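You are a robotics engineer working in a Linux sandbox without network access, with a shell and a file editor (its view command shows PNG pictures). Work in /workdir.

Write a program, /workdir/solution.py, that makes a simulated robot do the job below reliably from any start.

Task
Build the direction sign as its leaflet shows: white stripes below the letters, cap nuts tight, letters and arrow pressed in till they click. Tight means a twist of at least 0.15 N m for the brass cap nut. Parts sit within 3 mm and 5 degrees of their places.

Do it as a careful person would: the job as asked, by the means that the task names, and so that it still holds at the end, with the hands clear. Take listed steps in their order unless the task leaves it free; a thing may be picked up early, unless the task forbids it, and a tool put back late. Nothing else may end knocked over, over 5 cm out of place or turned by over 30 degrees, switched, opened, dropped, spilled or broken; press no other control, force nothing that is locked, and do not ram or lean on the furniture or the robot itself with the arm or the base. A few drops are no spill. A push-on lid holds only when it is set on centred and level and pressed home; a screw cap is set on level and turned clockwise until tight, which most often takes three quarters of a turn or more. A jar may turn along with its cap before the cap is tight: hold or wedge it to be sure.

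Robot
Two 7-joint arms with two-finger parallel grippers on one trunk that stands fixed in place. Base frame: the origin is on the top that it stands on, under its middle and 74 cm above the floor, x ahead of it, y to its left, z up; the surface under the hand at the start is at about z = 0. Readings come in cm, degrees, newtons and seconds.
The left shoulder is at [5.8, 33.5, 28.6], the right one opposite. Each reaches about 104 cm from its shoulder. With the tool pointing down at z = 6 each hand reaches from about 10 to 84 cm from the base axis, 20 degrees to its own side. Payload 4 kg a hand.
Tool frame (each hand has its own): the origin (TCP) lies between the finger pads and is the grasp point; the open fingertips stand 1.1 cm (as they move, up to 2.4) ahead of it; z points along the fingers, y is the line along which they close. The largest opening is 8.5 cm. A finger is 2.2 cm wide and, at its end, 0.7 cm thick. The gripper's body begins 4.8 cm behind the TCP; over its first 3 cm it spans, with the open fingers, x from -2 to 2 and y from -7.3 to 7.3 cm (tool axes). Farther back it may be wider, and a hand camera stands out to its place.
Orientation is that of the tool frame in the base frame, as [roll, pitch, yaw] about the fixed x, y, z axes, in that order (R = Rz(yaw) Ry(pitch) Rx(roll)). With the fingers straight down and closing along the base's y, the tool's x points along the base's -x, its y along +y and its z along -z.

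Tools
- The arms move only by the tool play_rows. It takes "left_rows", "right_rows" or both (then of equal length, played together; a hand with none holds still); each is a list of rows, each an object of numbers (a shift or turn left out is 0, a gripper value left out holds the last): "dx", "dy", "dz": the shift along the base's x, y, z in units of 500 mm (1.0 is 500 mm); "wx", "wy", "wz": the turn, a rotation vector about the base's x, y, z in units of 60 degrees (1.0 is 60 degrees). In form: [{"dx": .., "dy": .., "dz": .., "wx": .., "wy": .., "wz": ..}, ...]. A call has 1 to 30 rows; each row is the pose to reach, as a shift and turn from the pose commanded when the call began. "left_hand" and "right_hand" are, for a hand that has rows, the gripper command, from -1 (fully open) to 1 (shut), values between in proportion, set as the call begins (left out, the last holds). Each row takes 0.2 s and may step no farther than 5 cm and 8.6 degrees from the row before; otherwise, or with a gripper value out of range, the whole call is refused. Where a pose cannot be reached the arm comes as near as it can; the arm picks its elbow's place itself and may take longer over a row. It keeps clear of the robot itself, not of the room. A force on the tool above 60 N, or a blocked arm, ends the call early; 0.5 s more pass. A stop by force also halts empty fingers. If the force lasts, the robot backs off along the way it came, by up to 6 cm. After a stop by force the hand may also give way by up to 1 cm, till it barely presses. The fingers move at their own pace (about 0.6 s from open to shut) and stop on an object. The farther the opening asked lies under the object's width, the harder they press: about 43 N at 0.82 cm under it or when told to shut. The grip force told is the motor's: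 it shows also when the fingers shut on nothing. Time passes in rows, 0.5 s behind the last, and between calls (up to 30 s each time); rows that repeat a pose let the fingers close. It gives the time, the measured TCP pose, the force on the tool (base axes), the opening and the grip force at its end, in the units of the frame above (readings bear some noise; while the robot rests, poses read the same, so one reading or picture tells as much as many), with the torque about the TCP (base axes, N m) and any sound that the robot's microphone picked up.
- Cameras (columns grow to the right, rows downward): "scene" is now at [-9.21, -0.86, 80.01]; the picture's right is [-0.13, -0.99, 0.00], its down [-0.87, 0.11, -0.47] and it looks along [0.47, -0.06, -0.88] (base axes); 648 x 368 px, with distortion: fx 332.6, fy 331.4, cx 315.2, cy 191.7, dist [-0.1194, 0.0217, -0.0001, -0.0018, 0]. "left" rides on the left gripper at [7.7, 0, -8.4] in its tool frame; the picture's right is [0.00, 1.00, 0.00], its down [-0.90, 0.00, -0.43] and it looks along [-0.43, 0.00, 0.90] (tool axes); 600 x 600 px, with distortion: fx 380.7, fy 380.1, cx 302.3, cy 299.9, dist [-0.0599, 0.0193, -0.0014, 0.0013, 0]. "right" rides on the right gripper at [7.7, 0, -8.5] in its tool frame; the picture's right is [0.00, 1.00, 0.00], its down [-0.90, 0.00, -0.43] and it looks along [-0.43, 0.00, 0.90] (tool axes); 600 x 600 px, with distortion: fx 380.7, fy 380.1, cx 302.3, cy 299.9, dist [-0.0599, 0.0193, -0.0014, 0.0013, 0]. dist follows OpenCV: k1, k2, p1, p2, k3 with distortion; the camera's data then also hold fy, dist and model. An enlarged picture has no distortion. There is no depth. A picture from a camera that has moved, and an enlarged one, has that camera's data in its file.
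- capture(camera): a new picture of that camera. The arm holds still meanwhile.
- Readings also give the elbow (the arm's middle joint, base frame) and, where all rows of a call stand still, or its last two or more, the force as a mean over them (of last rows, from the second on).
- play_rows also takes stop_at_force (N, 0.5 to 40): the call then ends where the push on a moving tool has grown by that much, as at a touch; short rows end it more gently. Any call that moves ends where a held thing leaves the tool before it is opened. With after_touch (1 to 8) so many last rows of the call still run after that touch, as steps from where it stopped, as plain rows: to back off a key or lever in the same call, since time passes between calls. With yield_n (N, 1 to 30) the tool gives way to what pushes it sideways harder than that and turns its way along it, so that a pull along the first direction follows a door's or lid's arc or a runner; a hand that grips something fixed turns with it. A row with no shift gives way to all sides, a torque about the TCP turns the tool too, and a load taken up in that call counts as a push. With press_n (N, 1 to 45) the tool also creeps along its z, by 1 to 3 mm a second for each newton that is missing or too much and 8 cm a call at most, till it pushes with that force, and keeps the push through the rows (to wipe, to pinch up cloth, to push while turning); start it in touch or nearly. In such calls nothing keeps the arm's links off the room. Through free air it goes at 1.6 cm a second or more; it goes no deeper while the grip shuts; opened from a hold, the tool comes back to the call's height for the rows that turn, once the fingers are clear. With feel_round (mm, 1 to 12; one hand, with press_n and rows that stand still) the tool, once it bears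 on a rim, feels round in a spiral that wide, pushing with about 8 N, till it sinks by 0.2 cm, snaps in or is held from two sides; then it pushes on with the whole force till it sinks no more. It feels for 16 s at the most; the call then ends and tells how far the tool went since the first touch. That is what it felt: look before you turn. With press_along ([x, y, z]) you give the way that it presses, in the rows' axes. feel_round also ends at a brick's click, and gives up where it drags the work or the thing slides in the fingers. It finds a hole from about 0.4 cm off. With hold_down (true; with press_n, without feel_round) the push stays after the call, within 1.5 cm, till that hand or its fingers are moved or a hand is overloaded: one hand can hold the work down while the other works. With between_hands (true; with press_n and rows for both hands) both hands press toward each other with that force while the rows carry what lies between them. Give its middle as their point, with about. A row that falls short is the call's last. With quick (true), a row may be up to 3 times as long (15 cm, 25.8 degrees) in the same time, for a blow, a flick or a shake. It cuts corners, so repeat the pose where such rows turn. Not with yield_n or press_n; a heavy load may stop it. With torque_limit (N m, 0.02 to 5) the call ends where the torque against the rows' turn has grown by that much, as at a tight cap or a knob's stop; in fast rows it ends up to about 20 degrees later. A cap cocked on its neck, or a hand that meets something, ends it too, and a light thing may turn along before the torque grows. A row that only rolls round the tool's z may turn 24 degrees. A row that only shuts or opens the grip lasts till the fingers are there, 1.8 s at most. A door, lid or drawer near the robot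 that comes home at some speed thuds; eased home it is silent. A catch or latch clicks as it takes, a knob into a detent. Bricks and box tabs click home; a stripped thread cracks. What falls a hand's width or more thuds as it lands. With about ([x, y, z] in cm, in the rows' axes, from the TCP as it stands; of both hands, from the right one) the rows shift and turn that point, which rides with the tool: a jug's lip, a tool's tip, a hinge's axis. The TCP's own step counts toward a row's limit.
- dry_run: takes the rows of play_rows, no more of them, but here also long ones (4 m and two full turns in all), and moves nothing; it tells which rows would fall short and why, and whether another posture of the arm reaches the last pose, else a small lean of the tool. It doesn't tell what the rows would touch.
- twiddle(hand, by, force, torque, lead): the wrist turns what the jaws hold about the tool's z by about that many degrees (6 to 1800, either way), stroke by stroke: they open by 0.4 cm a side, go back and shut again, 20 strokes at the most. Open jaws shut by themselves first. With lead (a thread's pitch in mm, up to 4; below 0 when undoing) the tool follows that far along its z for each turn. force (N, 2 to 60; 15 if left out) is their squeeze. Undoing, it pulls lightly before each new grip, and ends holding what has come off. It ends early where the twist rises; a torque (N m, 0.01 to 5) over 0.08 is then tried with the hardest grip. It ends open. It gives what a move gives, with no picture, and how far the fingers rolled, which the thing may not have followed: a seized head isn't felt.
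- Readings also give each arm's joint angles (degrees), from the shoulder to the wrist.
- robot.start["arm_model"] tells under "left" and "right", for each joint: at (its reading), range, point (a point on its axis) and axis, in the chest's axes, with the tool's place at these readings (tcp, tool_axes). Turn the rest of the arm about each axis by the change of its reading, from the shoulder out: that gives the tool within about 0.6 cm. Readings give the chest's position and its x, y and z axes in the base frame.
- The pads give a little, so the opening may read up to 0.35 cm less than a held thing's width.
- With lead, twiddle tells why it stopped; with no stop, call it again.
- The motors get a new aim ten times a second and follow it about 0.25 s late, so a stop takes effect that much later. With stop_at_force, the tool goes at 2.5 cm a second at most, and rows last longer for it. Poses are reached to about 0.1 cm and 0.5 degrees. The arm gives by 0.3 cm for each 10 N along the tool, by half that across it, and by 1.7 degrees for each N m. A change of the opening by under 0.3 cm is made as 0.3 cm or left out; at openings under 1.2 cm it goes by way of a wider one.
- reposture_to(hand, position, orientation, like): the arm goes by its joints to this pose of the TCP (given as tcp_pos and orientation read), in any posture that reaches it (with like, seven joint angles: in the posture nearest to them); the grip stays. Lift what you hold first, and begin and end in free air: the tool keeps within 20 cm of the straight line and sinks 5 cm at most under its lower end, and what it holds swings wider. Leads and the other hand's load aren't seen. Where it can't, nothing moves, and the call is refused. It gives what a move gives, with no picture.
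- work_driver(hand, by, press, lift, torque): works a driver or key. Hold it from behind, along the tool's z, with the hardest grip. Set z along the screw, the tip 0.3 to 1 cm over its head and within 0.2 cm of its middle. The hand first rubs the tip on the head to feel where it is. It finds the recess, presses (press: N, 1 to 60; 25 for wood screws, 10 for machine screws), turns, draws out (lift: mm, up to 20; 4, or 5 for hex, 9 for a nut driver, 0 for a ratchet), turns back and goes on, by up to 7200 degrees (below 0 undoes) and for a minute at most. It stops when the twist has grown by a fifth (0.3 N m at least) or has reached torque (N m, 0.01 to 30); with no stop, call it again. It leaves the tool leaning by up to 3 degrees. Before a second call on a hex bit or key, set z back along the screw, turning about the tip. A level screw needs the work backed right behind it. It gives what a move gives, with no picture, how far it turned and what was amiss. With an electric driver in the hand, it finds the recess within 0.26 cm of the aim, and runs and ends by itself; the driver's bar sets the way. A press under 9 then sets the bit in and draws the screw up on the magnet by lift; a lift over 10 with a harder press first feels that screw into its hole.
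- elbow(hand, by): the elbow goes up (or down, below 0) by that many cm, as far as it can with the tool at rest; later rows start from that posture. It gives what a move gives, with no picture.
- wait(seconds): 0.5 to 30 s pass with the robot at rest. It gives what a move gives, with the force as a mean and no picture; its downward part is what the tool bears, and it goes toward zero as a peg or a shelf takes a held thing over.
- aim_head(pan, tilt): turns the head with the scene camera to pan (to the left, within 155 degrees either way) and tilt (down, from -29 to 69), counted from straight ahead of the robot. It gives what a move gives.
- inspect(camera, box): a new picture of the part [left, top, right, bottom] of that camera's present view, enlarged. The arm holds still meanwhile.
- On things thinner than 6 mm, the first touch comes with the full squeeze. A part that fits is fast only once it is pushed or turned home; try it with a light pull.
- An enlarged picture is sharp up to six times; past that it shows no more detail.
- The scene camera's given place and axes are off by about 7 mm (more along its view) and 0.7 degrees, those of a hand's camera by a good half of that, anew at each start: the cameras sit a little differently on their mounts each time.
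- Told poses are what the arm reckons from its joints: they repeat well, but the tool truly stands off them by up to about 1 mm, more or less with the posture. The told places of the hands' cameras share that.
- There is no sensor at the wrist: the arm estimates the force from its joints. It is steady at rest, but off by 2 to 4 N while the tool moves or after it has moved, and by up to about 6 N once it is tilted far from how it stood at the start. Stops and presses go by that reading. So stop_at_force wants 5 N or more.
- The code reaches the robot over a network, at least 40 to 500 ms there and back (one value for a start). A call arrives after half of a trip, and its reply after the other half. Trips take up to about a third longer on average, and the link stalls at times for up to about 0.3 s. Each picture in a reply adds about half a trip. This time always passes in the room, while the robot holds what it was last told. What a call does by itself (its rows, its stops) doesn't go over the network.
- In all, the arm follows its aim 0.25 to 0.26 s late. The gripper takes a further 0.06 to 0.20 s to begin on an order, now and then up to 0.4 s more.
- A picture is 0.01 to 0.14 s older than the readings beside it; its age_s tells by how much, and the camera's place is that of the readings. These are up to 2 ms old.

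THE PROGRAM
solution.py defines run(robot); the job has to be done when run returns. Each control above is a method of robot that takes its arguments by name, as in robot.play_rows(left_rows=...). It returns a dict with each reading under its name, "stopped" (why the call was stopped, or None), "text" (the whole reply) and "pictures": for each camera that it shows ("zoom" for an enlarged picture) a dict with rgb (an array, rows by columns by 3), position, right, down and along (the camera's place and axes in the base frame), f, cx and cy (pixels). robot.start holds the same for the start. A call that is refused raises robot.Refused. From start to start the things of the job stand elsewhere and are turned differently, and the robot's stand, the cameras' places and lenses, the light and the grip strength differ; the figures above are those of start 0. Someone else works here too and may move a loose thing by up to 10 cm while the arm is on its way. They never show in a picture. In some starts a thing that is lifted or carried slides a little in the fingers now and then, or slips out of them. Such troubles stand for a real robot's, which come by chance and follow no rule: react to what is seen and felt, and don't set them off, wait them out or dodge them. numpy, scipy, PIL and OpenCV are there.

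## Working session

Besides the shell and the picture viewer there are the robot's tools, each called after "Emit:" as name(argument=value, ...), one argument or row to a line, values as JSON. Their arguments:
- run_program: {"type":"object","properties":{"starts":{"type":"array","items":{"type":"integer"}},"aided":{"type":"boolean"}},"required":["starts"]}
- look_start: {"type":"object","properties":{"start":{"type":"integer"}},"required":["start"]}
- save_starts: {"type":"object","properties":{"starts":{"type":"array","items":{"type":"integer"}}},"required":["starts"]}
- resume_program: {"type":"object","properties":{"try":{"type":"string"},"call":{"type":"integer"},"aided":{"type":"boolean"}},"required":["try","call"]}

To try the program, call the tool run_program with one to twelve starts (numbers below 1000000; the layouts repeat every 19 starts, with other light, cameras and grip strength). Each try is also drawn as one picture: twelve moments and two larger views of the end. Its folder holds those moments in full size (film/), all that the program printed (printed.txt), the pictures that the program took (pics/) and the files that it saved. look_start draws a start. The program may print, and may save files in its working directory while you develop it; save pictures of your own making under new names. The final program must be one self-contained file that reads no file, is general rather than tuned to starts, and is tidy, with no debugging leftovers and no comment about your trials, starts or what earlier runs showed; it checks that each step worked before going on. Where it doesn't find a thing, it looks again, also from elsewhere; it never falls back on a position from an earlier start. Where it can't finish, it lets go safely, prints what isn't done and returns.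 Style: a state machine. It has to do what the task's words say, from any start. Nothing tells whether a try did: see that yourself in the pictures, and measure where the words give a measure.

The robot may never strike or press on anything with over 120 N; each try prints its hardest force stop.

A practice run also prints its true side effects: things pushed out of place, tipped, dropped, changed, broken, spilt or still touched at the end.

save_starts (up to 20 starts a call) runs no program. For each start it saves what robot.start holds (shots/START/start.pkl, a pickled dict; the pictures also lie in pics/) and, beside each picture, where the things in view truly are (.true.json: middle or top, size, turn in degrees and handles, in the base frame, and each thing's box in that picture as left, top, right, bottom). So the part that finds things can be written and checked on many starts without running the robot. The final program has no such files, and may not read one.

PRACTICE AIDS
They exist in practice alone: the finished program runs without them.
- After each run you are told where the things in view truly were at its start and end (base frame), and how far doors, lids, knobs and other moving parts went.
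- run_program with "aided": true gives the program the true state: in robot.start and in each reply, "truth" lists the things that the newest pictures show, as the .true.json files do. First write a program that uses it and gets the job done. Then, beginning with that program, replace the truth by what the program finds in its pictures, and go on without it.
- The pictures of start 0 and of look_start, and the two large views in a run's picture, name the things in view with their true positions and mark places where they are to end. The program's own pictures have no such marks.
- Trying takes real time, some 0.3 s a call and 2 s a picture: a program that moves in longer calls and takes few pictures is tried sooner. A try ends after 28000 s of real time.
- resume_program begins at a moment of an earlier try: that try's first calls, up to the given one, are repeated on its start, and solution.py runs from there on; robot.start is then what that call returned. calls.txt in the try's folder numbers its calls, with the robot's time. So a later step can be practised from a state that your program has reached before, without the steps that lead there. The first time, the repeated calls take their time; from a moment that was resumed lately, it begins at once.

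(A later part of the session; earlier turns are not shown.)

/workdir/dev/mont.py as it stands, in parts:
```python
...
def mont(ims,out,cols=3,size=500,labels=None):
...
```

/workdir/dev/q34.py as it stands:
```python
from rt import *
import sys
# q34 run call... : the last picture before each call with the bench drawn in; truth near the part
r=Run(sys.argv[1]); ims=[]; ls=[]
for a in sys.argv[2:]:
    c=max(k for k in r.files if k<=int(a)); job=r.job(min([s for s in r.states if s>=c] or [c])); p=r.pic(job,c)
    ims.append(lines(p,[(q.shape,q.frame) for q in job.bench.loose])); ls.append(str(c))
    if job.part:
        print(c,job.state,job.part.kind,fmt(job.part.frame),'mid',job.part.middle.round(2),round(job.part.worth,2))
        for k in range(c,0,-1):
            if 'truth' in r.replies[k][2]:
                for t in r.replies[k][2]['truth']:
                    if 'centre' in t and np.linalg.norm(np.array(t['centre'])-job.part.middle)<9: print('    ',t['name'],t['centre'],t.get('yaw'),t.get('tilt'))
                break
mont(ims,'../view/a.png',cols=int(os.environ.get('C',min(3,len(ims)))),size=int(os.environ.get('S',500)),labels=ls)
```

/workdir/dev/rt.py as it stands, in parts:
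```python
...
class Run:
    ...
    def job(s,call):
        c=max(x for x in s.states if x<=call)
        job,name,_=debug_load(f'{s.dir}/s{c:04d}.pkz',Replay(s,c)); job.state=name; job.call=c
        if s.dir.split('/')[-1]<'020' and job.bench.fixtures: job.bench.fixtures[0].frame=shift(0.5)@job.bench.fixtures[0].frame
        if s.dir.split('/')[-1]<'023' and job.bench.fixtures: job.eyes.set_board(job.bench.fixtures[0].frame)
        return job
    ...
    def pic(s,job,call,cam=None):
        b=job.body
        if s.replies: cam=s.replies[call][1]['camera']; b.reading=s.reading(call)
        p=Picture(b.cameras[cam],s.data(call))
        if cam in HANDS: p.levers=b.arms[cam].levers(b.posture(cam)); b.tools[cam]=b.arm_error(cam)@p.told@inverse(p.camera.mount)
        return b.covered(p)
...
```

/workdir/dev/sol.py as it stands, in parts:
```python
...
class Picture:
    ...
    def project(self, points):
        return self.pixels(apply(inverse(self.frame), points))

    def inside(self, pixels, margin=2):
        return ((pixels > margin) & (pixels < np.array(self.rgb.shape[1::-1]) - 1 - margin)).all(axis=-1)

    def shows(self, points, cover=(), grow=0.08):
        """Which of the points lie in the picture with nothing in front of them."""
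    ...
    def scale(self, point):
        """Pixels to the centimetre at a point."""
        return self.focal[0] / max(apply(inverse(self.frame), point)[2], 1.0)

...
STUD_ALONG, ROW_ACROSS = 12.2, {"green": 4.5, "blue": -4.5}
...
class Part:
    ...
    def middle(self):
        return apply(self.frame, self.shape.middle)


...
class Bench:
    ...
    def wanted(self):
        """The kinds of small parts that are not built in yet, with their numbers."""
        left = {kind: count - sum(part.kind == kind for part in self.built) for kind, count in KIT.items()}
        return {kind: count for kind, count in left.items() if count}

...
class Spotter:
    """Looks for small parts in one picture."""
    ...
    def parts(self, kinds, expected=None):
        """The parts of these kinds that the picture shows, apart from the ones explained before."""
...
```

```bash
cd /workdir; for s in 58 69 72 59 61 63 65 66 70 75; do echo "== $s"; grep -E "TROUBLE|TESTDROP|CRASH" runs/027_start$s/log.txt | grep -v "TROUBLE test drop" | sed -E 's/ +/ /g; s/the (left|right) hand fell short of its pose: stopped in row [0-9]+ \((left|right) hand\)://; s/; the commanded pose is now the measured one//; s/TROUBLE //; s/ [0-9]+s\]/]/' | cut -c1-110; done
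```

```text
== 58
[294] TESTDROP nut [ 25. -29.4 12.1]
[308]  the held thing left the tool [ 21.4 -28. 14.9] 0.0
[327] the nut is not in its seat [ 6.9 -21. 18.6] 0.0
[533] the right arm was stopped: stopped in row 10 (right hand): the held thing left the tool [ 46.3 -50.2 12.
[817] TESTDROP E [ 33.4 -19.7 12.6]
[840] the E is not in its seat [ 29. -13.3 29.1] 0.0
[967] TESTDROP X [ 38.1 -27.6 11.9]
[985] the X is not where it was [ 38. -26.6 9.6] 5.03
[1155] TESTDROP C [ 26.7 -25.4 13.6]
[1396] TESTDROP arrow [ 34.8 -22.9 12.2]
== 69
[228] no camera gets a view of the place [60.9 21.8 22.6] 2.6
[391] no camera gets a view of the place [60.9 21.7 22.5] 2.6
[517] the barrel can be neither taken nor pushed from where it lies [-12.9 -0.9 17. ] 8.52
[534] no camera gets a view of the place [ 23.9 -32.9 58.3] 8.52
[562] no camera gets a view of the place [ 23.9 -32.8 58.2] 8.52
[571] no camera gets a view of the place [ 24. -32.9 58.2] 8.52
[1678] TESTDROP W [35.8 5.5 12.2]
[1770] TESTDROP C [33.1 -5. 13.3]
[1869] TESTDROP arrow [28.1 5.7 13.6]
[1898] no camera gets a view of the place [ 24. -32.9 58.2] 0.0
[1914] the arrow is not where it was [-18.1 3.2 8.3] 2.01
== 72
[665] TESTDROP X [ 37. -11.2 11.4]
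[816] the left hand fell short of its pose: out of reach [ 40.7 -27.8 7.6] 0.0
[831] TESTDROP W [ 42.8 -32.1 11.3]
[975] no camera gets a view of the place [-8.7 31.4 15.9] 0.0
[1087] no camera gets a view of the place [-8.7 31.4 15.8] 0.0
[1112] no camera gets a view of the place [-8.7 31.4 15.9] 0.0
[1283] the W can be neither taken nor pushed from where it lies [ 45.5 -28.8 7.2] 6.05
[1296] the W can be neither taken nor pushed from where it lies [ 40.5 -35.8 18.1] 6.05
[1307] the W can be neither taken nor pushed from where it lies [ 48.1 -29.4 18.7] 6.05
[1338] TESTDROP C [ 34.3 -31.4 13.2]
[1367] the fingers touched something [ 36.5 -28.6 5.7] 5.04
[1616] the C is not where it was [16.4 3.1 6.6] 5.0
== 59
[102] TESTDROP barrel [ 38.4 -11.9 11.1]
[134] the barrel is not where it was [45.1 11.1 6.5] 2.69
[618] TESTDROP E [ 38.2 -19.9 9.4]
[679] the left arm was stopped: stopped in row 4 (left hand): the held thing left the tool [37.9 37.8 9.6] 0.0
== 61
[135] the left arm was stopped: stopped in row 4 (left hand): the held thing left the tool [41.4 14.5 11. ] 0.
[161] the left arm was stopped: stopped in row 1 (left hand): the held thing left the tool [33.1 14.2 9. ] 0.0
[250]  the held thing left the tool [6.4 7.6 9.2] 0.0
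[691] TESTDROP I [26.2 -1.9 9.1]
[718] the E is not where it was [16.7 -1.3 7. ] 4.96
[789] the left hand fell short of its pose: out of reach [ 23.9 -32.9 58.2] 4.96
[854] TESTDROP E [ 29.9 -13.7 12.6]
[943] TESTDROP X [33.2 -4.3 12.6]
[960] the X is not in its seat [26.7 -0.7 18.7] 0.0
[1246] TESTDROP arrow [35.5 1.9 11.2]
[1271] the arrow is not where it was [32.6 3.6 7.4] 6.05
[1285] the arrow is not where it was [32.6 3.5 7.4] 6.05
[1317] the arrow is not where it was [32.2 3.7 7.3] 6.05
[1332] the arrow is not where it was [32.2 3.6 7.4] 6.05
[1345] the arrow is not where it was [32.1 3.5 7.4] 6.05
[1377] the arrow is not where it was [32.1 3.6 7.3] 6.05
[1392] the arrow is not where it was [32.2 3.6 7.4] 6.05
[1406] the arrow is not where it was [32.2 3.5 7.4] 6.05
[1438] the arrow is not where it was [32.6 3.6 7.3] 6.05
[1454] the arrow is not where it was [32.5 3.5 7.4] 6.05
== 63
[588] TESTDROP I [24.7 -9.6 9.4]
[614] the I can be neither taken nor pushed from where it lies [ 20.3 -11.6 19.6] 0.0
[627] the I can be neither taken nor pushed from where it lies [24.6 -5.7 19.5] 0.0
[811] no camera gets a view of the place [ -9.1 -23.7 22.3] 6.65
[1054] the I can be neither taken nor pushed from where it lies [19.4 -8.7 19.5] 0.0
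[1069] the I can be neither taken nor pushed from where it lies [24.5 -5.7 19.5] 0.0
[1185] the I can be neither taken nor pushed from where it lies [25.3 -6.8 19.5] 0.0
[1206] the I can be neither taken nor pushed from where it lies [17.1 -3.3 19.5] 0.0
[1219] the I can be neither taken nor pushed from where it lies [14.9 -4. 19.5] 0.0
[1250] no camera gets a view of the place [ -3.1 -25.7 22.3] 6.65
[1553] the I can be neither taken nor pushed from where it lies [19.2 -8.7 19.5] 0.0
[1567] TESTDROP E [ 24.4 -18.7 13.6]
[1609] the E can be neither taken nor pushed from where it lies [ 21.9 -19. 19.6] 0.0
[1631] the E can be neither taken nor pushed from where it lies [23.6 -5.1 19.5] 0.0
[1656] the E can be neither taken nor pushed from where it lies [17.1 -3.2 19.6] 0.0
[1784] TESTDROP X [27.7 -9.9 13.1]
[1816] the X is not in its seat [32.7 -8.1 18.5] 0.0
[1962] TESTDROP W [22.9 -2.3 9.8]
[2297] the W is not in its seat [ 18.1 -11.6 19.6] 6.04
== 65
[550] TESTDROP I [ 32.5 -22.4 9. ]
[632] the left hand fell short of its pose: out of reach [ 38. -11.9 7.7] 0.0
[707] TESTDROP T [ 27.9 -21.8 13.5]
[1039] no T was found [ 33.8 -19.4 19.7] 0.0
[1344] TESTDROP W [ 40.1 -20.5 13.3]
[1425] TESTDROP arrow [39. -4.9 12.7]
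== 66
[274] TESTDROP nut [ 41. -13.6 13.2]
[636] TESTDROP I [35.2 -6.3 11.7]
[682] TESTDROP E [34.6 -4.5 12.1]
[804] TESTDROP W [ 41.3 -14.7 10.6]
[853] TESTDROP C [ 29.6 -19.3 10.9]
== 70
[100] the barrel is not where it was [ 5.6 20.5 6.5] 2.65
[156]  the held thing left the tool [53.2 42. 9. ] 0.0
[169] the left arm was stopped: stopped in row 13 (left hand): the held thing left the tool [44.4 -0.9 12.9] 0
[316] TESTDROP nut [22.8 4.4 10. ]
[397]  the held thing left the tool [46.2 -4.4 9.1] 0.0
[656] TESTDROP I [30.4 -1.8 10.3]
[949] no camera gets a view of the place [23.9 32.8 58.2] 0.0
[1219] no camera gets a view of the place [23.9 32.8 58.2] 0.0
[1533] no I was found [33.9 -1.5 18.6] 0.0
[1707] TESTDROP C [27.4 8. 10.4]
[1810] the C does not go in [28.8 -3.3 7.4] 3.0
[1891] TESTDROP arrow [38.3 0.4 11.6]
== 75
[274] TESTDROP nut [22.6 -8.3 11.3]
[506] the right arm was stopped: stopped in row 5 (right hand): the held thing left the tool [ 45.8 -43.9 10.8
[523] the right arm was stopped: stopped (right hand): the held thing left the tool [ 46.9 -34.1 13.9] 0.0
[700] TESTDROP E [26.4 -1.3 9.5]
[785] TESTDROP X [31.5 -8.4 12.6]
[801] the X is not in its seat [27.9 -6.5 18.9] 0.0
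[1014] the left hand cannot get to its pose [25.7 -6.1 10.5] 3.37
[1042] the left hand cannot get to its pose [25.4 -6.1 10.5] 3.4
[1072] the right hand cannot get to its pose [27.7 -6. 10.4] 3.4
[1204] the left hand cannot get to its pose [25.5 -6.1 10.6] 3.4
[1237] the right hand cannot get to its pose [26.9 -6. 10.8] 3.4
[1262] the right hand cannot get to its pose [27.6 -6. 10.2] 3.4
[1487] the left hand cannot get to its pose [27.1 -5.9 10.9] 3.4
[1650] TESTDROP T [ 20.6 -10. 9.9]
[1661] the left hand cannot get to its pose [15.3 -9.2 9.2] 4.22
```

```bash
cd /workdir; W=190 dev/L 027_start69 190 660 'plan|refined|gripped|TROUBLE|seen .*\(.barrel|studied|sweep' | sed -E "s/\('(E|X|I|T|W|C|arrow|nut)', \[[^]]*\], [0-9.]+\) ?//g" | head -50; cat > dev/q56.py <<'EOF'
from rt import *
import sys
# q56 run name : how the true place of things with that name changes
r=Run(sys.argv[1]); known=[]
for c,(n,k,rep) in sorted(r.replies.items()):
    for t in rep.get('truth',[]):
        if t['name'].endswith(sys.argv[2]) and 'centre' in t:
            key=np.r_[t['centre'],t.get('tilt',0)/20,t.get('yaw',0)/(8 if sys.argv[2] not in('barrel','nut') else 1e9)]
            if all(np.abs(key-o).max()>float(os.environ.get('T',0.6)) for o in known):
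                known.append(key)
                if int(os.environ.get('A',0))<=c<=int(os.environ.get('B',9999)): print(c,t['centre'],t.get('yaw'),t.get('tilt'),end='; ')
print()
EOF
cd dev; python3 q56.py 027_start69 barrel; python3 q56.py 027_start70 backplate;  python3 q56.py 027_start65 backplate
```

```text
[228 445s] seen left ('barrel', [65.3, 13.2, 1.0], 0.28)
[228 445s] TROUBLE no camera gets a view of the place [60.9 21.8 22.6] 2.6
[350 787s] studied barrel [-10. 0.5 7.6] [-10.22 0.26 9.22] 67 51 0.26 [-61, -65, -97, -105, -105, -115]
[350 787s] studied barrel None [-10.22 0.26 9.22] 67 51 0.26 [-61, -65, -65, -97, -105, -105]
[391 879s] seen left ('barrel', [65.5, 13.1, 1.0], 0.28)
[391 879s] TROUBLE no camera gets a view of the place [60.9 21.7 22.5] 2.6
[512 1210s] studied barrel [-10. 0.4 7.6] [-9.91 0.02 9.63] -32 36 0.27 [-102, -111, -113, -121, -123, -127]
[512 1210s] studied barrel None [-9.91 0.02 9.63] -32 36 0.27 [-102, -111, -113, -121, -123, -123]
[512 1210s] studied barrel [-11.9 -1.8 1.6] [-10.84 -1.01 2.81] -90 77 0.67 [13, 7, 5, 4, 3, 3]
[512 1210s] plan barrel [-10.8 -1. 2.8] right by way of [46. 1.1 1.3] 103 cost 3.0 grasp 1.8 0 0.0 0.55 0.82
[517 1249s] studied barrel [-3.1 5. 1.7] [-4.59 3.29 3.13] -177 57 0.63 [0, -6, -12, -19, -21, -23]
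[517 1249s] == sweep barrel right cpu 262
[517 1249s] TROUBLE the barrel can be neither taken nor pushed from where it lies [-12.9 -0.9 17. ] 8.52
[534 1273s] TROUBLE no camera gets a view of the place [ 23.9 -32.9 58.3] 8.52
[562 1354s] seen left ('barrel', [65.3, 13.1, 1.0], 0.27)
[562 1354s] TROUBLE no camera gets a view of the place [ 23.9 -32.8 58.2] 8.52
[571 1385s] seen left ('barrel', [-5.8, 2.3, 0.9], 0.26)
[571 1385s] plan barrel [-5.8 2.3 0.9] right by way of [ 44. -12. 0.] 0 cost 9.2 grasp 1.88 45 -0.28 -0.35 0.24
[571 1385s] TROUBLE no camera gets a view of the place [ 24. -32.9 58.2] 8.52
1 [56.7, 20.9, 0.9] 137.0 0; 1 [21.1, 42.7, 0.9] -38.0 0; 1 [32.6, -15.4, 0.9] 81.0 0; 1 [49.0, 23.4, 0.9] 63.0 0; 129 [32.6, -15.6, 7.2] 80.0 0; 130 [38.5, -4.0, 13.1] 80.0 0; 133 [38.4, -4.0, 7.2] 80.0 0; 137 [38.4, -3.9, 5.5] 80.0 0; 141 [38.4, -4.0, 2.1] 80.0 0; 154 [48.9, 23.3, 7.3] 63.0 0; 155 [38.9, 4.9, 13.2] 63.0 1; 159 [38.9, 5.0, 7.1] 63.0 0; 163 [38.9, 5.0, 5.6] 63.0 0; 168 [38.9, 5.0, 2.1] 63.0 0; 182 [56.7, 20.9, 7.3] 135.0 0; 183 [41.8, 16.3, 24.2] 161.0 20; 184 [14.0, -2.7, 13.2] 45.0 1; 188 [14.2, -2.8, 7.2] 45.0 0; 192 [14.1, -2.7, 5.5] 45.0 0; 197 [14.1, -2.7, 2.1] 45.0 0; 1166 [21.1, 42.8, 7.2] -38.0 0; 1167 [33.4, 18.2, 13.0] -14.0 7; 1168 [14.6, 6.3, 13.2] 22.0 1; 1172 [14.4, 6.3, 7.2] 22.0 0; 1176 [14.5, 6.2, 5.6] 22.0 0; 1181 [14.5, 6.3, 2.1] 22.0 0; 
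1 [31.2, -2.2, 2.2] -84.0 0; 1736 [31.2, -2.2, 3.5] -83.0 6; 1738 [35.0, -4.0, 2.2] -99.0 0; 
1 [32.9, -13.5, 2.2] -92.0 0; 588 [33.1, -13.4, 4.1] -91.0 8; 590 [33.5, -10.3, 2.2] -86.0 0; 
```

```bash
cd /workdir; W=250 dev/L 027_start69 0 125 'seen|room|TROUBLE' | head -24;  W=250 dev/L 027_start69 1100 1166 'seen .*barrel|studied|plan' | head; W=250 dev/L 021_start12 0 135 'seen.*barrel' | head -8
```

```text
[94 181s] seen scene ('W', [45.3, 40.0, 1.3], 0.83) ('I', [50.5, 29.5, 0.6], 0.72) ('barrel', [49.4, 23.5, 1.0], 0.28) ('barrel', [56.7, 20.9, 0.9], 0.34)
[94 181s] seen scene ('E', [34.1, 46.1, 1.4], 0.68) ('X', [35.9, 38.9, 1.4], 0.78) ('C', [28.4, 15.9, 1.3], 0.67)
[94 181s] seen scene ('arrow', [12.6, 17.7, 1.4], 0.85) ('T', [17.3, 35.9, 1.2], 0.74) ('I', [20.9, 44.5, 0.6], 0.36)
[94 181s] seen scene
[94 181s] seen scene ('nut', [36.7, -26.3, 0.6], 0.83) ('nut', [37.4, -15.3, 0.6], 0.8)
[94 181s] seen scene ('nut', [27.6, -25.5, 0.6], 0.8) ('nut', [23.0, -19.8, 0.6], 0.77) ('barrel', [32.7, -15.4, 0.9], 0.61)
[94 181s] seen scene
[94 181s] seen scene
[94 181s] seen scene
[94 181s] seen scene
[94 181s] seen scene
[94 181s] seen scene
[94 181s] == make_room left cpu 27
[94 181s] room 0 -15.0 left [4.488 1.394 0. ]
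[120 237s] seen scene ('I', [50.5, 29.5, 0.6], 0.73) ('barrel', [49.3, 23.5, 1.0], 0.29) ('barrel', [56.8, 20.9, 0.9], 0.35)
[120 237s] seen scene ('W', [45.3, 40.0, 1.3], 0.81) ('E', [34.2, 46.1, 1.4], 0.68) ('X', [35.9, 38.9, 1.4], 0.77) ('C', [28.4, 15.9, 1.3], 0.67)
[120 237s] seen scene ('arrow', [12.6, 17.7, 1.4], 0.85)
[120 237s] seen scene
[120 237s] seen scene ('nut', [36.7, -26.3, 0.6], 0.83) ('nut', [37.4, -15.3, 0.6], 0.8)
[120 237s] seen scene ('nut', [27.6, -25.5, 0.6], 0.83) ('nut', [23.0, -19.8, 0.6], 0.79) ('barrel', [32.7, -15.4, 0.9], 0.61)
[120 237s] seen scene
[120 237s] seen scene
[120 237s] seen scene
[120 237s] seen scene
[1153 3159s] studied barrel [ 45.8 -26.6 1.2] [ 46.71 -25.43 0.67] 172 88 0.3 [-85, -92, -95, -102, -161, -217]
[1153 3159s] studied barrel None [ 46.71 -25.43 0.67] 172 88 0.3 [-85, -92, -95, -95, -102, -161]
[1157 3178s] seen right ('barrel', [21.1, 42.8, 0.9], 0.9)
[1157 3178s] plan barrel [21.1 42.8 0.9] right final [14.6 6.3 1.2] 0 cost 1.4 grasp 1.88 15 0.55 0.65 0.88
[1159 3181s] seen right ('barrel', [21.1, 42.7, 0.9], 0.91)
[1159 3181s] plan barrel [21.1 42.7 0.9] right final [14.6 6.3 1.2] 0 cost 1.4 grasp 1.88 15 0.55 0.65 0.88
[91 185s] seen scene ('W', [45.1, 39.9, 1.3], 0.79) ('I', [50.4, 29.4, 0.6], 0.75) ('barrel', [57.3, 21.1, 0.9], 0.33) ('barrel', [48.9, 23.4, 0.9], 0.43)
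[91 185s] seen scene ('E', [34.0, 45.9, 1.4], 0.72) ('X', [35.8, 38.8, 1.4], 0.78) ('arrow', [12.6, 17.7, 1.4], 0.8) ('C', [28.3, 15.9, 1.3], 0.6) ('T', [17.2, 35.8, 1.2], 0.68) ('barrel', [21.0, 42.6, 0.9], 0.36)
[91 185s] seen scene ('nut', [36.7, -26.3, 0.6], 0.88) ('nut', [37.4, -15.3, 0.6], 0.84) ('nut', [27.7, -25.5, 0.6], 0.79) ('barrel', [32.7, -15.4, 0.9], 0.69)
[113 229s] seen scene ('W', [45.1, 39.9, 1.3], 0.79) ('I', [50.4, 29.4, 0.6], 0.79) ('barrel', [57.0, 21.0, 1.0], 0.35) ('barrel', [48.9, 23.4, 0.9], 0.43)
[113 229s] seen scene ('nut', [36.7, -26.3, 0.6], 0.89) ('nut', [37.4, -15.3, 0.6], 0.85) ('nut', [27.7, -25.5, 0.6], 0.84) ('barrel', [32.7, -15.4, 0.9], 0.69)
[116 246s] seen left ('barrel', [48.9, 23.3, 0.9], 0.97)
```

```bash
cd /workdir/dev; cat > q57.py <<'EOF'
from rt import *
import sys
# q57 run x y calls-from calls-to : all pictures in the range that show the place; crop + evidence
r=Run(sys.argv[1]); m=np.array([float(sys.argv[2]),float(sys.argv[3]),1.0]); ims=[]; ls=[]; sol.DEBUG_LEVEL=int(os.environ.get('D',0))
for c in sorted(r.files):
    if not int(sys.argv[4])<=c<=int(sys.argv[5]): continue
    j=r.job(max(c,r.states[1])); p=r.pic(j,c)
    if not p.inside(p.project(m[None]),0)[0] or (r.replies[c][0]=='capture' and p.camera.name=='scene'): continue
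    u,v=p.project(m[None])[0].astype(int); h=int(6*p.scale(m)); ims.append(p.rgb[max(v-h,0):v+h,max(u-h,0):u+h]); ls.append(f'{c} {p.camera.name} {p.shows(m[None])[0]}')
    j.bench.loose=[q for q in j.bench.loose if q.kind in ROW_ACROSS]
    S=Spotter(p,j.bench,j.body.room,m[:2]-9,m[:2]+9); ims.append((np.dstack([S.evidence['white'],S.evidence['brass'],S.open*0.4+S.border*0.5])*255).astype(np.uint8)); ls.append('')
    print(c,p.camera.name,[(q.kind,q.middle.round(1),round(q.worth,2)) for q in S.parts(j.bench.wanted())])
    if len(ims)>=int(os.environ.get('N',12)): break
mont(ims,'../view/a.png',cols=min(6,len(ims)),size=int(os.environ.get('S',260)),labels=ls)
EOF
python3 q57.py 027_start69 21.1 42.7 70 1158
```

```text
85 scene [('barrel', array([21.7, 43.3,  1. ]), 0.27)]
111 scene [('barrel', array([21.5, 43.2,  0.9]), 0.24)]
158 left []
208 right [('T', array([17.3, 35.9,  1.2]), 0.64), ('barrel', array([21.1, 42.7,  0.9]), 0.6)]
216 right []
220 right []
```

View /workdir/view/a.png

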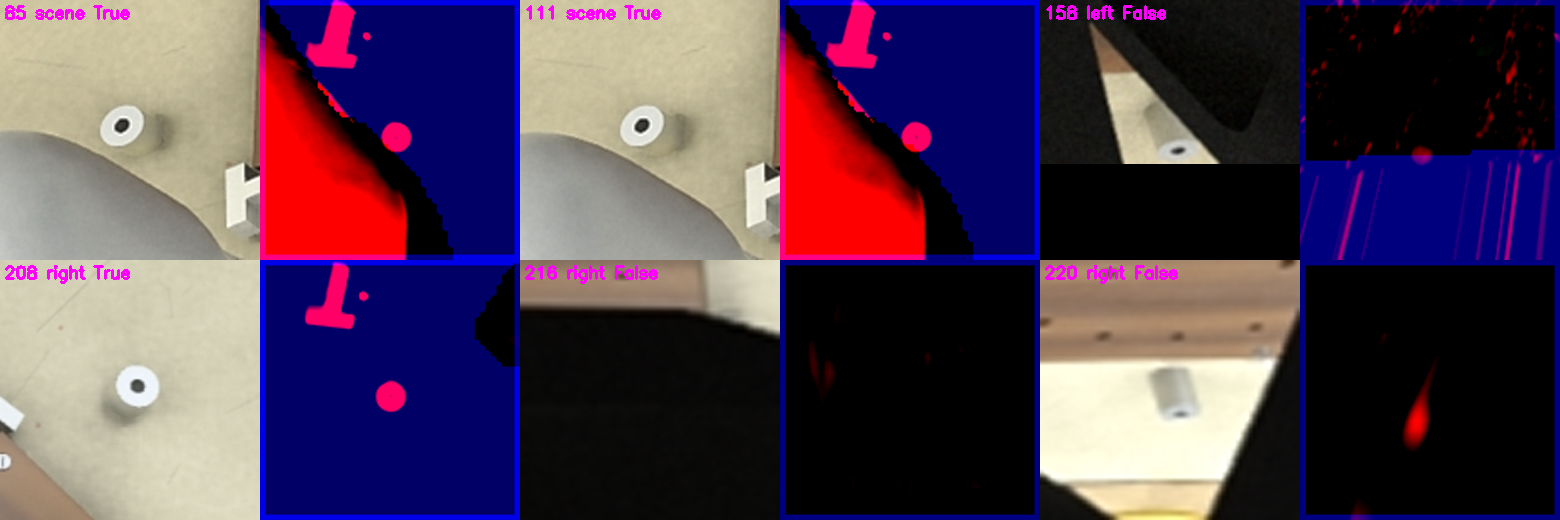

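```bash
cd /workdir/dev; grep -n "MAST_SPHERES\|foot_spheres" ../src/20_arm.py; sed -n '/^MAST_SPHERES/,+4p' ../src/20_arm.py; W=220 ./L 027_start69 1869 1925 'seen .*\(|studied|plan|TROUBLE|refined' | cut -c1-170 | head -20; C=4 S=390 python3 q34.py 027_start69 228 571 1905 1914 > /dev/null
```

```text
11:MAST_SPHERES = np.array(
47:        self.foot_spheres = np.array([(*self.shoulder[:2], z, 4.8) for z in range(0, 25, 4)])
MAST_SPHERES = np.array(
    [(0, 0, 0, 5.2), (0, 0, 2.5, 5.0), (0, 0, 6, 3.6), (-5, 0, 9, 4.0), (-10, 0, 82, 8.0)]
    + [(x, y, 9.5, 1.5) for x in (6.1, 4.4, 2.7) for y in (-1.4, 0, 1.4)]
    + [(2.3 - 0.265 * z, 0, z, 2.5) for z in range(9, 76, 3)], float)
FINGER_WIDTH, FINGER_THICKNESS, FULL_OPENING = 2.2, 0.7, 8.52
[1869 4624s] TROUBLE test drop [28.1 5.7 13.5] 8.4
[1872 4627s] seen right ('arrow', [27.5, 4.2, 5.6], 0.48)
[1882 4650s] studied arrow [27.5 4.5 5.2] [27.59 4.18 5.36] -80 18 0.86 [369, 369, 369, 368, 180, 178]
[1898 4671s] TROUBLE no camera gets a view of the place [ 24. -32.9 58.2] 0.0
[1898 4671s] plan arrow [-5.9 6.3 2.8] right final [32.1 -3.5 3.6] 0 cost 3.6 grasp 1.2 -24 0.0 -0.0 0.55
[1909 4696s] studied arrow [-10.2 0.3 7.3] [-9.78 0.92 8.78] 120 52 0.2 [-237, -242, -271, -281, -295, -298]
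[1909 4696s] studied arrow [-13.6 -0.4 6.2] [-14.88 -0.68 7.82] 150 51 0.2 [-190, -237, -242, -271, -281, -295]
[1909 4696s] studied arrow [-12.8 -4.1 3.2] [-14.88 -0.68 7.82] 150 51 0.2 [-190, -191, -237, -241, -242, -249]
[1909 4696s] studied arrow None [-14.88 -0.68 7.82] 150 51 0.2 [-190, -191, -237, -241, -242, -249]
[1909 4696s] studied arrow [-16.5 -1.9 2. ] [-16.28 -0.3 4.13] 174 130 0.53 [-34, -37, -38, -40, -45, -54]
[1909 4696s] plan arrow [-16.3 -0.3 4.1] left by way of [ 38.5 -13.9 2. ] 61 cost 5.8 grasp 1.2 150 -0.28 0.65 1.0
[1914 4744s] refined arrow [-16.271 -0.299 4.134] [-0. 0.01 0. 0.01 0.02 -1.06] [0.73 0.41] [-195. -92.] 0 1 tilt 130
[1914 4744s] TROUBLE the arrow is not where it was [-18.1 3.2 8.3] 2.01
[1914 4744s] plan arrow [-16.3 -0.3 4.1] left by way of [ 38.5 -13.9 2. ] 61 cost 5.8 grasp 1.2 150 -0.28 0.65 1.0
[1919 4754s] studied arrow [-6.8 -3.2 5.1] [-5.4 -2.61 5.85] -107 92 0.3 [-11, -20, -22, -23, -28, -29]
[1919 4754s] studied arrow [-3.9 -3.7 1.5] [-5.4 -2.61 5.85] -107 92 0.3 [-11, -19, -20, -22, -23, -28]
[1919 4754s] studied arrow [-5.6 0.4 1.1] [-3.7 -0.53 1.58] 88 95 0.18 [-3, -11, -19, -20, -22, -23]
[1919 4754s] studied arrow None [-3.7 -0.53 1.58] 88 95 0.18 [-3, -11, -19, -20, -22, -23]
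```

View /workdir/view/a.png

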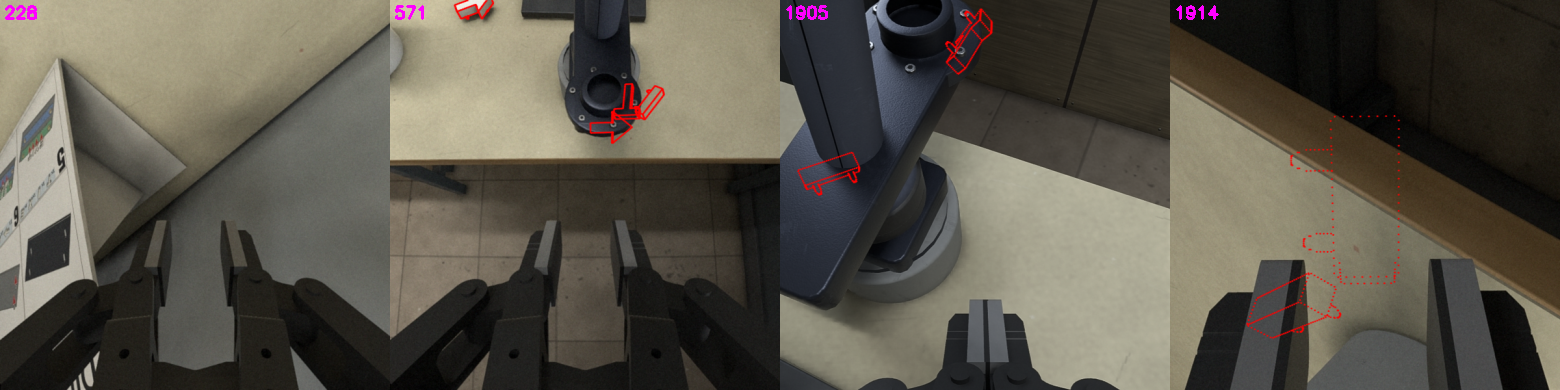

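```bash
cd /workdir/dev; W=200 ./L 027_start65 550 705 'seen .*\(|studied|plan|TROUBLE|refined|gripped|seated|== (check|press|ins)|inserted|touch|pressed|felt' | cut -c1-170 | head -44; A=549 B=706 python3 q56.py 027_start65 "letter i"; echo; W=200 ./L 027_start70 1707 1745 'seen .*\(|studied|plan|TROUBLE|refined|gripped|seated' | cut -c1-170;  A=1707 B=1900 python3 q56.py 027_start70 "letter c"
```

```text
[550 1088s] TROUBLE test drop [ 32.5 -22.3 9. ] 8.4
[562 1123s] studied I [ 33.9 -27.6 2.5] [ 33.98 -27.39 1.79] -168 0 0.85 [206, 204, 204, 204, 203, 202]
[562 1123s] plan I [ 34. -27.4 1.8] left final [ 37.2 -15.7 3.6] 0 cost 1.5 grasp 4.2 15 -0.28 0.35 0.8
[564 1139s] seen left ('I', [33.8, -27.6, 4.2], 0.34)
[574 1166s] studied I [ 33.9 -27.5 2.4] [ 33.96 -27.39 1.8 ] -168 0 0.71 [96, 95, 95, 82, 80, 79]
[574 1166s] plan I [ 34. -27.4 1.8] left final [ 37.2 -15.7 3.6] 0 cost 0.2 grasp 4.2 0 0.55 0.65 1.0
[578 1188s] refined I [ 34.02 -27.374 1.68 ] [ 0.06 0.01 -0.12 0.24 0.42 -0.07] [1. 0.96] [ 79. -122. -105. -102. 73. 73.] 1 3 tilt 0
[578 1188s] plan I [ 34. -27.4 1.7] left final [ 37.2 -15.7 3.6] 0 cost 1.8 grasp 4.2 15 -0.28 0.2 0.67
[581 1196s] refined I [ 33.99 -27.339 1.889] [ 0.02 -0.04 0.21 0. -0.02 -0.22] [1. 0.93] [ 77. -109. -102. -107. 73. 73.] 1 3 tilt 0
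[581 1196s] plan I [ 34. -27.3 1.9] left final [ 37.2 -15.7 3.6] 0 cost 1.3 grasp 4.2 15 -0.41 0.4 0.85
[584 1200s] refined I [ 33.989 -27.335 1.882] [ 0. -0. -0.01 -0. -0. 0.02] [1. 0.95] [ 80. -113. -72. -101. 75. 74.] 1 3 tilt 0
[587 1206s] gripped 4.2 38.7 [-1.5 0.8 2.6] [ 0.044 0.077 -0.112 -0.076 0.091 0.264]
[603 1227s] == insert I left cpu 158
[605 1230s] inserted I height 0.396 [-2.4 0.3 0.8] [ 0.039 -0.032 0.014 0.072 0.264 0.11 ]
[607 1233s] == check I left cpu 158
[608 1233s] seated I [-0.025 -0.007 -0.069 0.22 -2.437 0.23 ] 0.99 [ 33.486 -10.287 0.039] -85.66
[608 1233s] == press I left cpu 158
[611 1238s] touch [ 0.008 0.039 -0.021] [-2.2 -0.2 -1.2]
[612 1241s] pressed [ 0.078 -0.081 -0.071] [-11. 12.9 45.6] 0
[615 1245s] == check I left cpu 159
[616 1245s] seated I [-0.048 -0.041 -0.083 0.268 -1.376 0.263] 0.99 [ 33.474 -10.317 0.037] -85.69
[616 1245s] == press I left cpu 159
[619 1250s] touch [0.031 0.051 0.021] [ 0.3 -0.5 1.1]
[621 1254s] pressed [ 0.061 -0.099 -0.08 ] [-10.6 13.4 49. ] 0
[624 1258s] == check I left cpu 159
[625 1258s] seated I [-0.044 -0.061 -0.085 0.544 -0.991 0.341] 1.0 [ 33.486 -10.326 0.036] -85.69
[625 1258s] == press I left cpu 159
[628 1263s] touch [-0.032 0.071 -0.029] [-0.5 1.5 1. ]
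[630 1267s] pressed [ 0.048 -0.069 -0.049] [-10.6 14.6 49.2] 0
[632 1270s] TROUBLE the left hand fell short of its pose: out of reach [ 38. -11.9 7.7] 0.0
[633 1271s] == check I left cpu 160
[634 1271s] seated I [-0.019 -0.027 -0.064 0.161 -0.107 0.163] 1.0 [ 33.501 -10.325 0.034] -85.75
[634 1271s] plan E [22. 35.3 1.4] right final [37.6 -4.4 3.6] 0 cost 0.5 grasp 4.2 0 0.0 0.45 0.83
[638 1282s] seen right ('E', [21.9, 35.3, 1.4], 0.91)
[638 1282s] plan E [21.9 35.3 1.4] right final [37.6 -4.4 3.6] 0 cost 0.5 grasp 4.2 0 0.0 0.45 0.83
[640 1284s] refined E [21.937 35.338 1.38 ] [ 0. -0. -0.02 -0. -0.03 0.05] [1. 0.95] [ 250. -27. -85. -861. 214. 214. 213. 214.] 3 1 tilt 0
[643 1290s] gripped 4.2 38.3 [0.8 0.4 0.8] [-0.015 -0.024 -0.046 0.018 0.196 0.256]
[652 1302s] == insert E right cpu 165
[654 1306s] inserted E height 0.223 [2.9 1.6 2.4] [ 0.016 0.045 -0. -0.201 -0.115 0.096]
[656 1309s] == check E right cpu 165
[657 1309s] seated E [ 0.021 -0.031 0.131 0.401 -0.598 0.185] 0.98 [ 33.43 -10.24 0.019] -85.64
[657 1309s] == press E right cpu 166
[660 1314s] touch [0.071 0.07 0.131] [0.1 0.9 5.6]
[661 1316s] pressed [0.101 0.04 0.001] [-7.3 -8.2 44.1] 1
550 [34.4, -27.3, 1.8] 148.0 90; 586 [34.4, -27.3, 1.8] 128.0 90; 587 [34.4, -27.3, 1.8] 12.0 90; 588 [34.3, -27.1, 6.4] -162.0 87; 589 [34.5, -27.1, 7.1] -155.0 87; 590 [37.4, -15.6, 13.5] -75.0 87; 591 [37.2, -15.3, 12.8] -78.0 86; 594 [24.3, 33.4, 56.1] -23.0 59; 596 [38.2, -11.6, 13.1] -13.0 90; 597 [38.2, -11.6, 13.1] -22.0 90; 600 [38.2, -11.7, 7.2] 31.0 90; 601 [38.1, -11.6, 7.1] 37.0 90; 604 [38.1, -11.6, 5.5] 38.0 90; 605 [38.1, -11.5, 4.7] 78.0 91; 606 [38.1, -11.6, 4.2] -145.0 90; 612 [38.1, -11.6, 4.2] 169.0 90; 613 [38.1, -11.6, 4.2] -172.0 90; 614 [38.1, -11.6, 4.2] -121.0 90; 622 [38.1, -11.6, 4.2] -26.0 90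; 623 [38.0, -11.6, 4.2] -37.0 90; 628 [38.0, -11.6, 4.2] 95.0 90; 632 [38.1, -11.6, 4.2] -51.0 90; 654 [38.1, -11.6, 4.2] -2.0 90; 655 [38.1, -11.6, 4.2] -19.0 90; 660 [38.1, -11.6, 4.2] -94.0 90; 661 [38.1, -11.6, 4.2] -166.0 90; 692 [38.1, -11.6, 4.2] -138.0 90; 

[1707 4006s] TROUBLE test drop [27.4 8. 10.4] 8.35
[1718 4028s] studied C [29.2 8. 4.8] [29.38 8.08 3.29] -129 90 0.73 [214, 117, -138, -210, -512, -520]
[1718 4028s] plan C [29.4 8.1 3.3] right by way of [45.7 0.5 1.9] 61 cost 1.8 grasp 1.2 0 0.0 -0.9 0.95
[1729 4077s] studied C [29.3 8. 4.8] [29.38 8.05 3.24] -129 90 0.72 [205, 94, -157, -167, -378, -439]
[1729 4077s] plan C [29.4 8.1 3.2] right by way of [45.7 0.5 1.9] 61 cost 1.8 grasp 1.2 0 0.0 -0.9 0.95
[1731 4099s] refined C [29.376 8.032 3.264] [ 0.02 -0.03 0.01 0.01 -0.22 -0.1 ] [0.98 0.98] [174. -38. 164. 163.] 1 1 tilt 90
[1734 4104s] gripped 1.21 43.2 [-1.5 1.5 -0.1] [-0.005 -0.045 0.001 0.029 -0.191 0.05 ]
1707 [29.2, 8.2, 3.3] -129.0 90; 1736 [29.8, 7.9, 6.9] -129.0 88; 1738 [38.6, 4.1, 11.5] -141.0 74; 1739 [38.7, 3.7, 10.8] -141.0 73; 1740 [45.9, 0.2, 7.3] -150.0 60; 1741 [45.9, 0.3, 5.1] -149.0 60; 1743 [45.8, 0.2, 4.1] -150.0 61; 1744 [45.8, 0.3, 2.0] -150.0 61; 1746 [45.9, 1.6, 1.1] -139.0 28; 1833 [45.9, 1.5, 7.2] -140.0 28; 1834 [19.9, -2.1, 7.1] -120.0 0; 1835 [20.0, -2.0, 4.0] -120.0 0; 1837 [20.0, -2.1, 3.0] -120.0 0; 1838 [20.0, -2.1, 1.0] -120.0 0; 1839 [19.6, -2.2, 0.9] -120.0 15; 1859 [19.7, -2.2, 7.1] -120.0 15; 1860 [30.6, -3.3, 12.6] -99.0 0; 1863 [30.6, -3.3, 6.6] -99.0 0; 1867 [30.6, -3.3, 5.0] -99.0 0; 1868 [30.6, -3.3, 4.0] -99.0 0; 
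```

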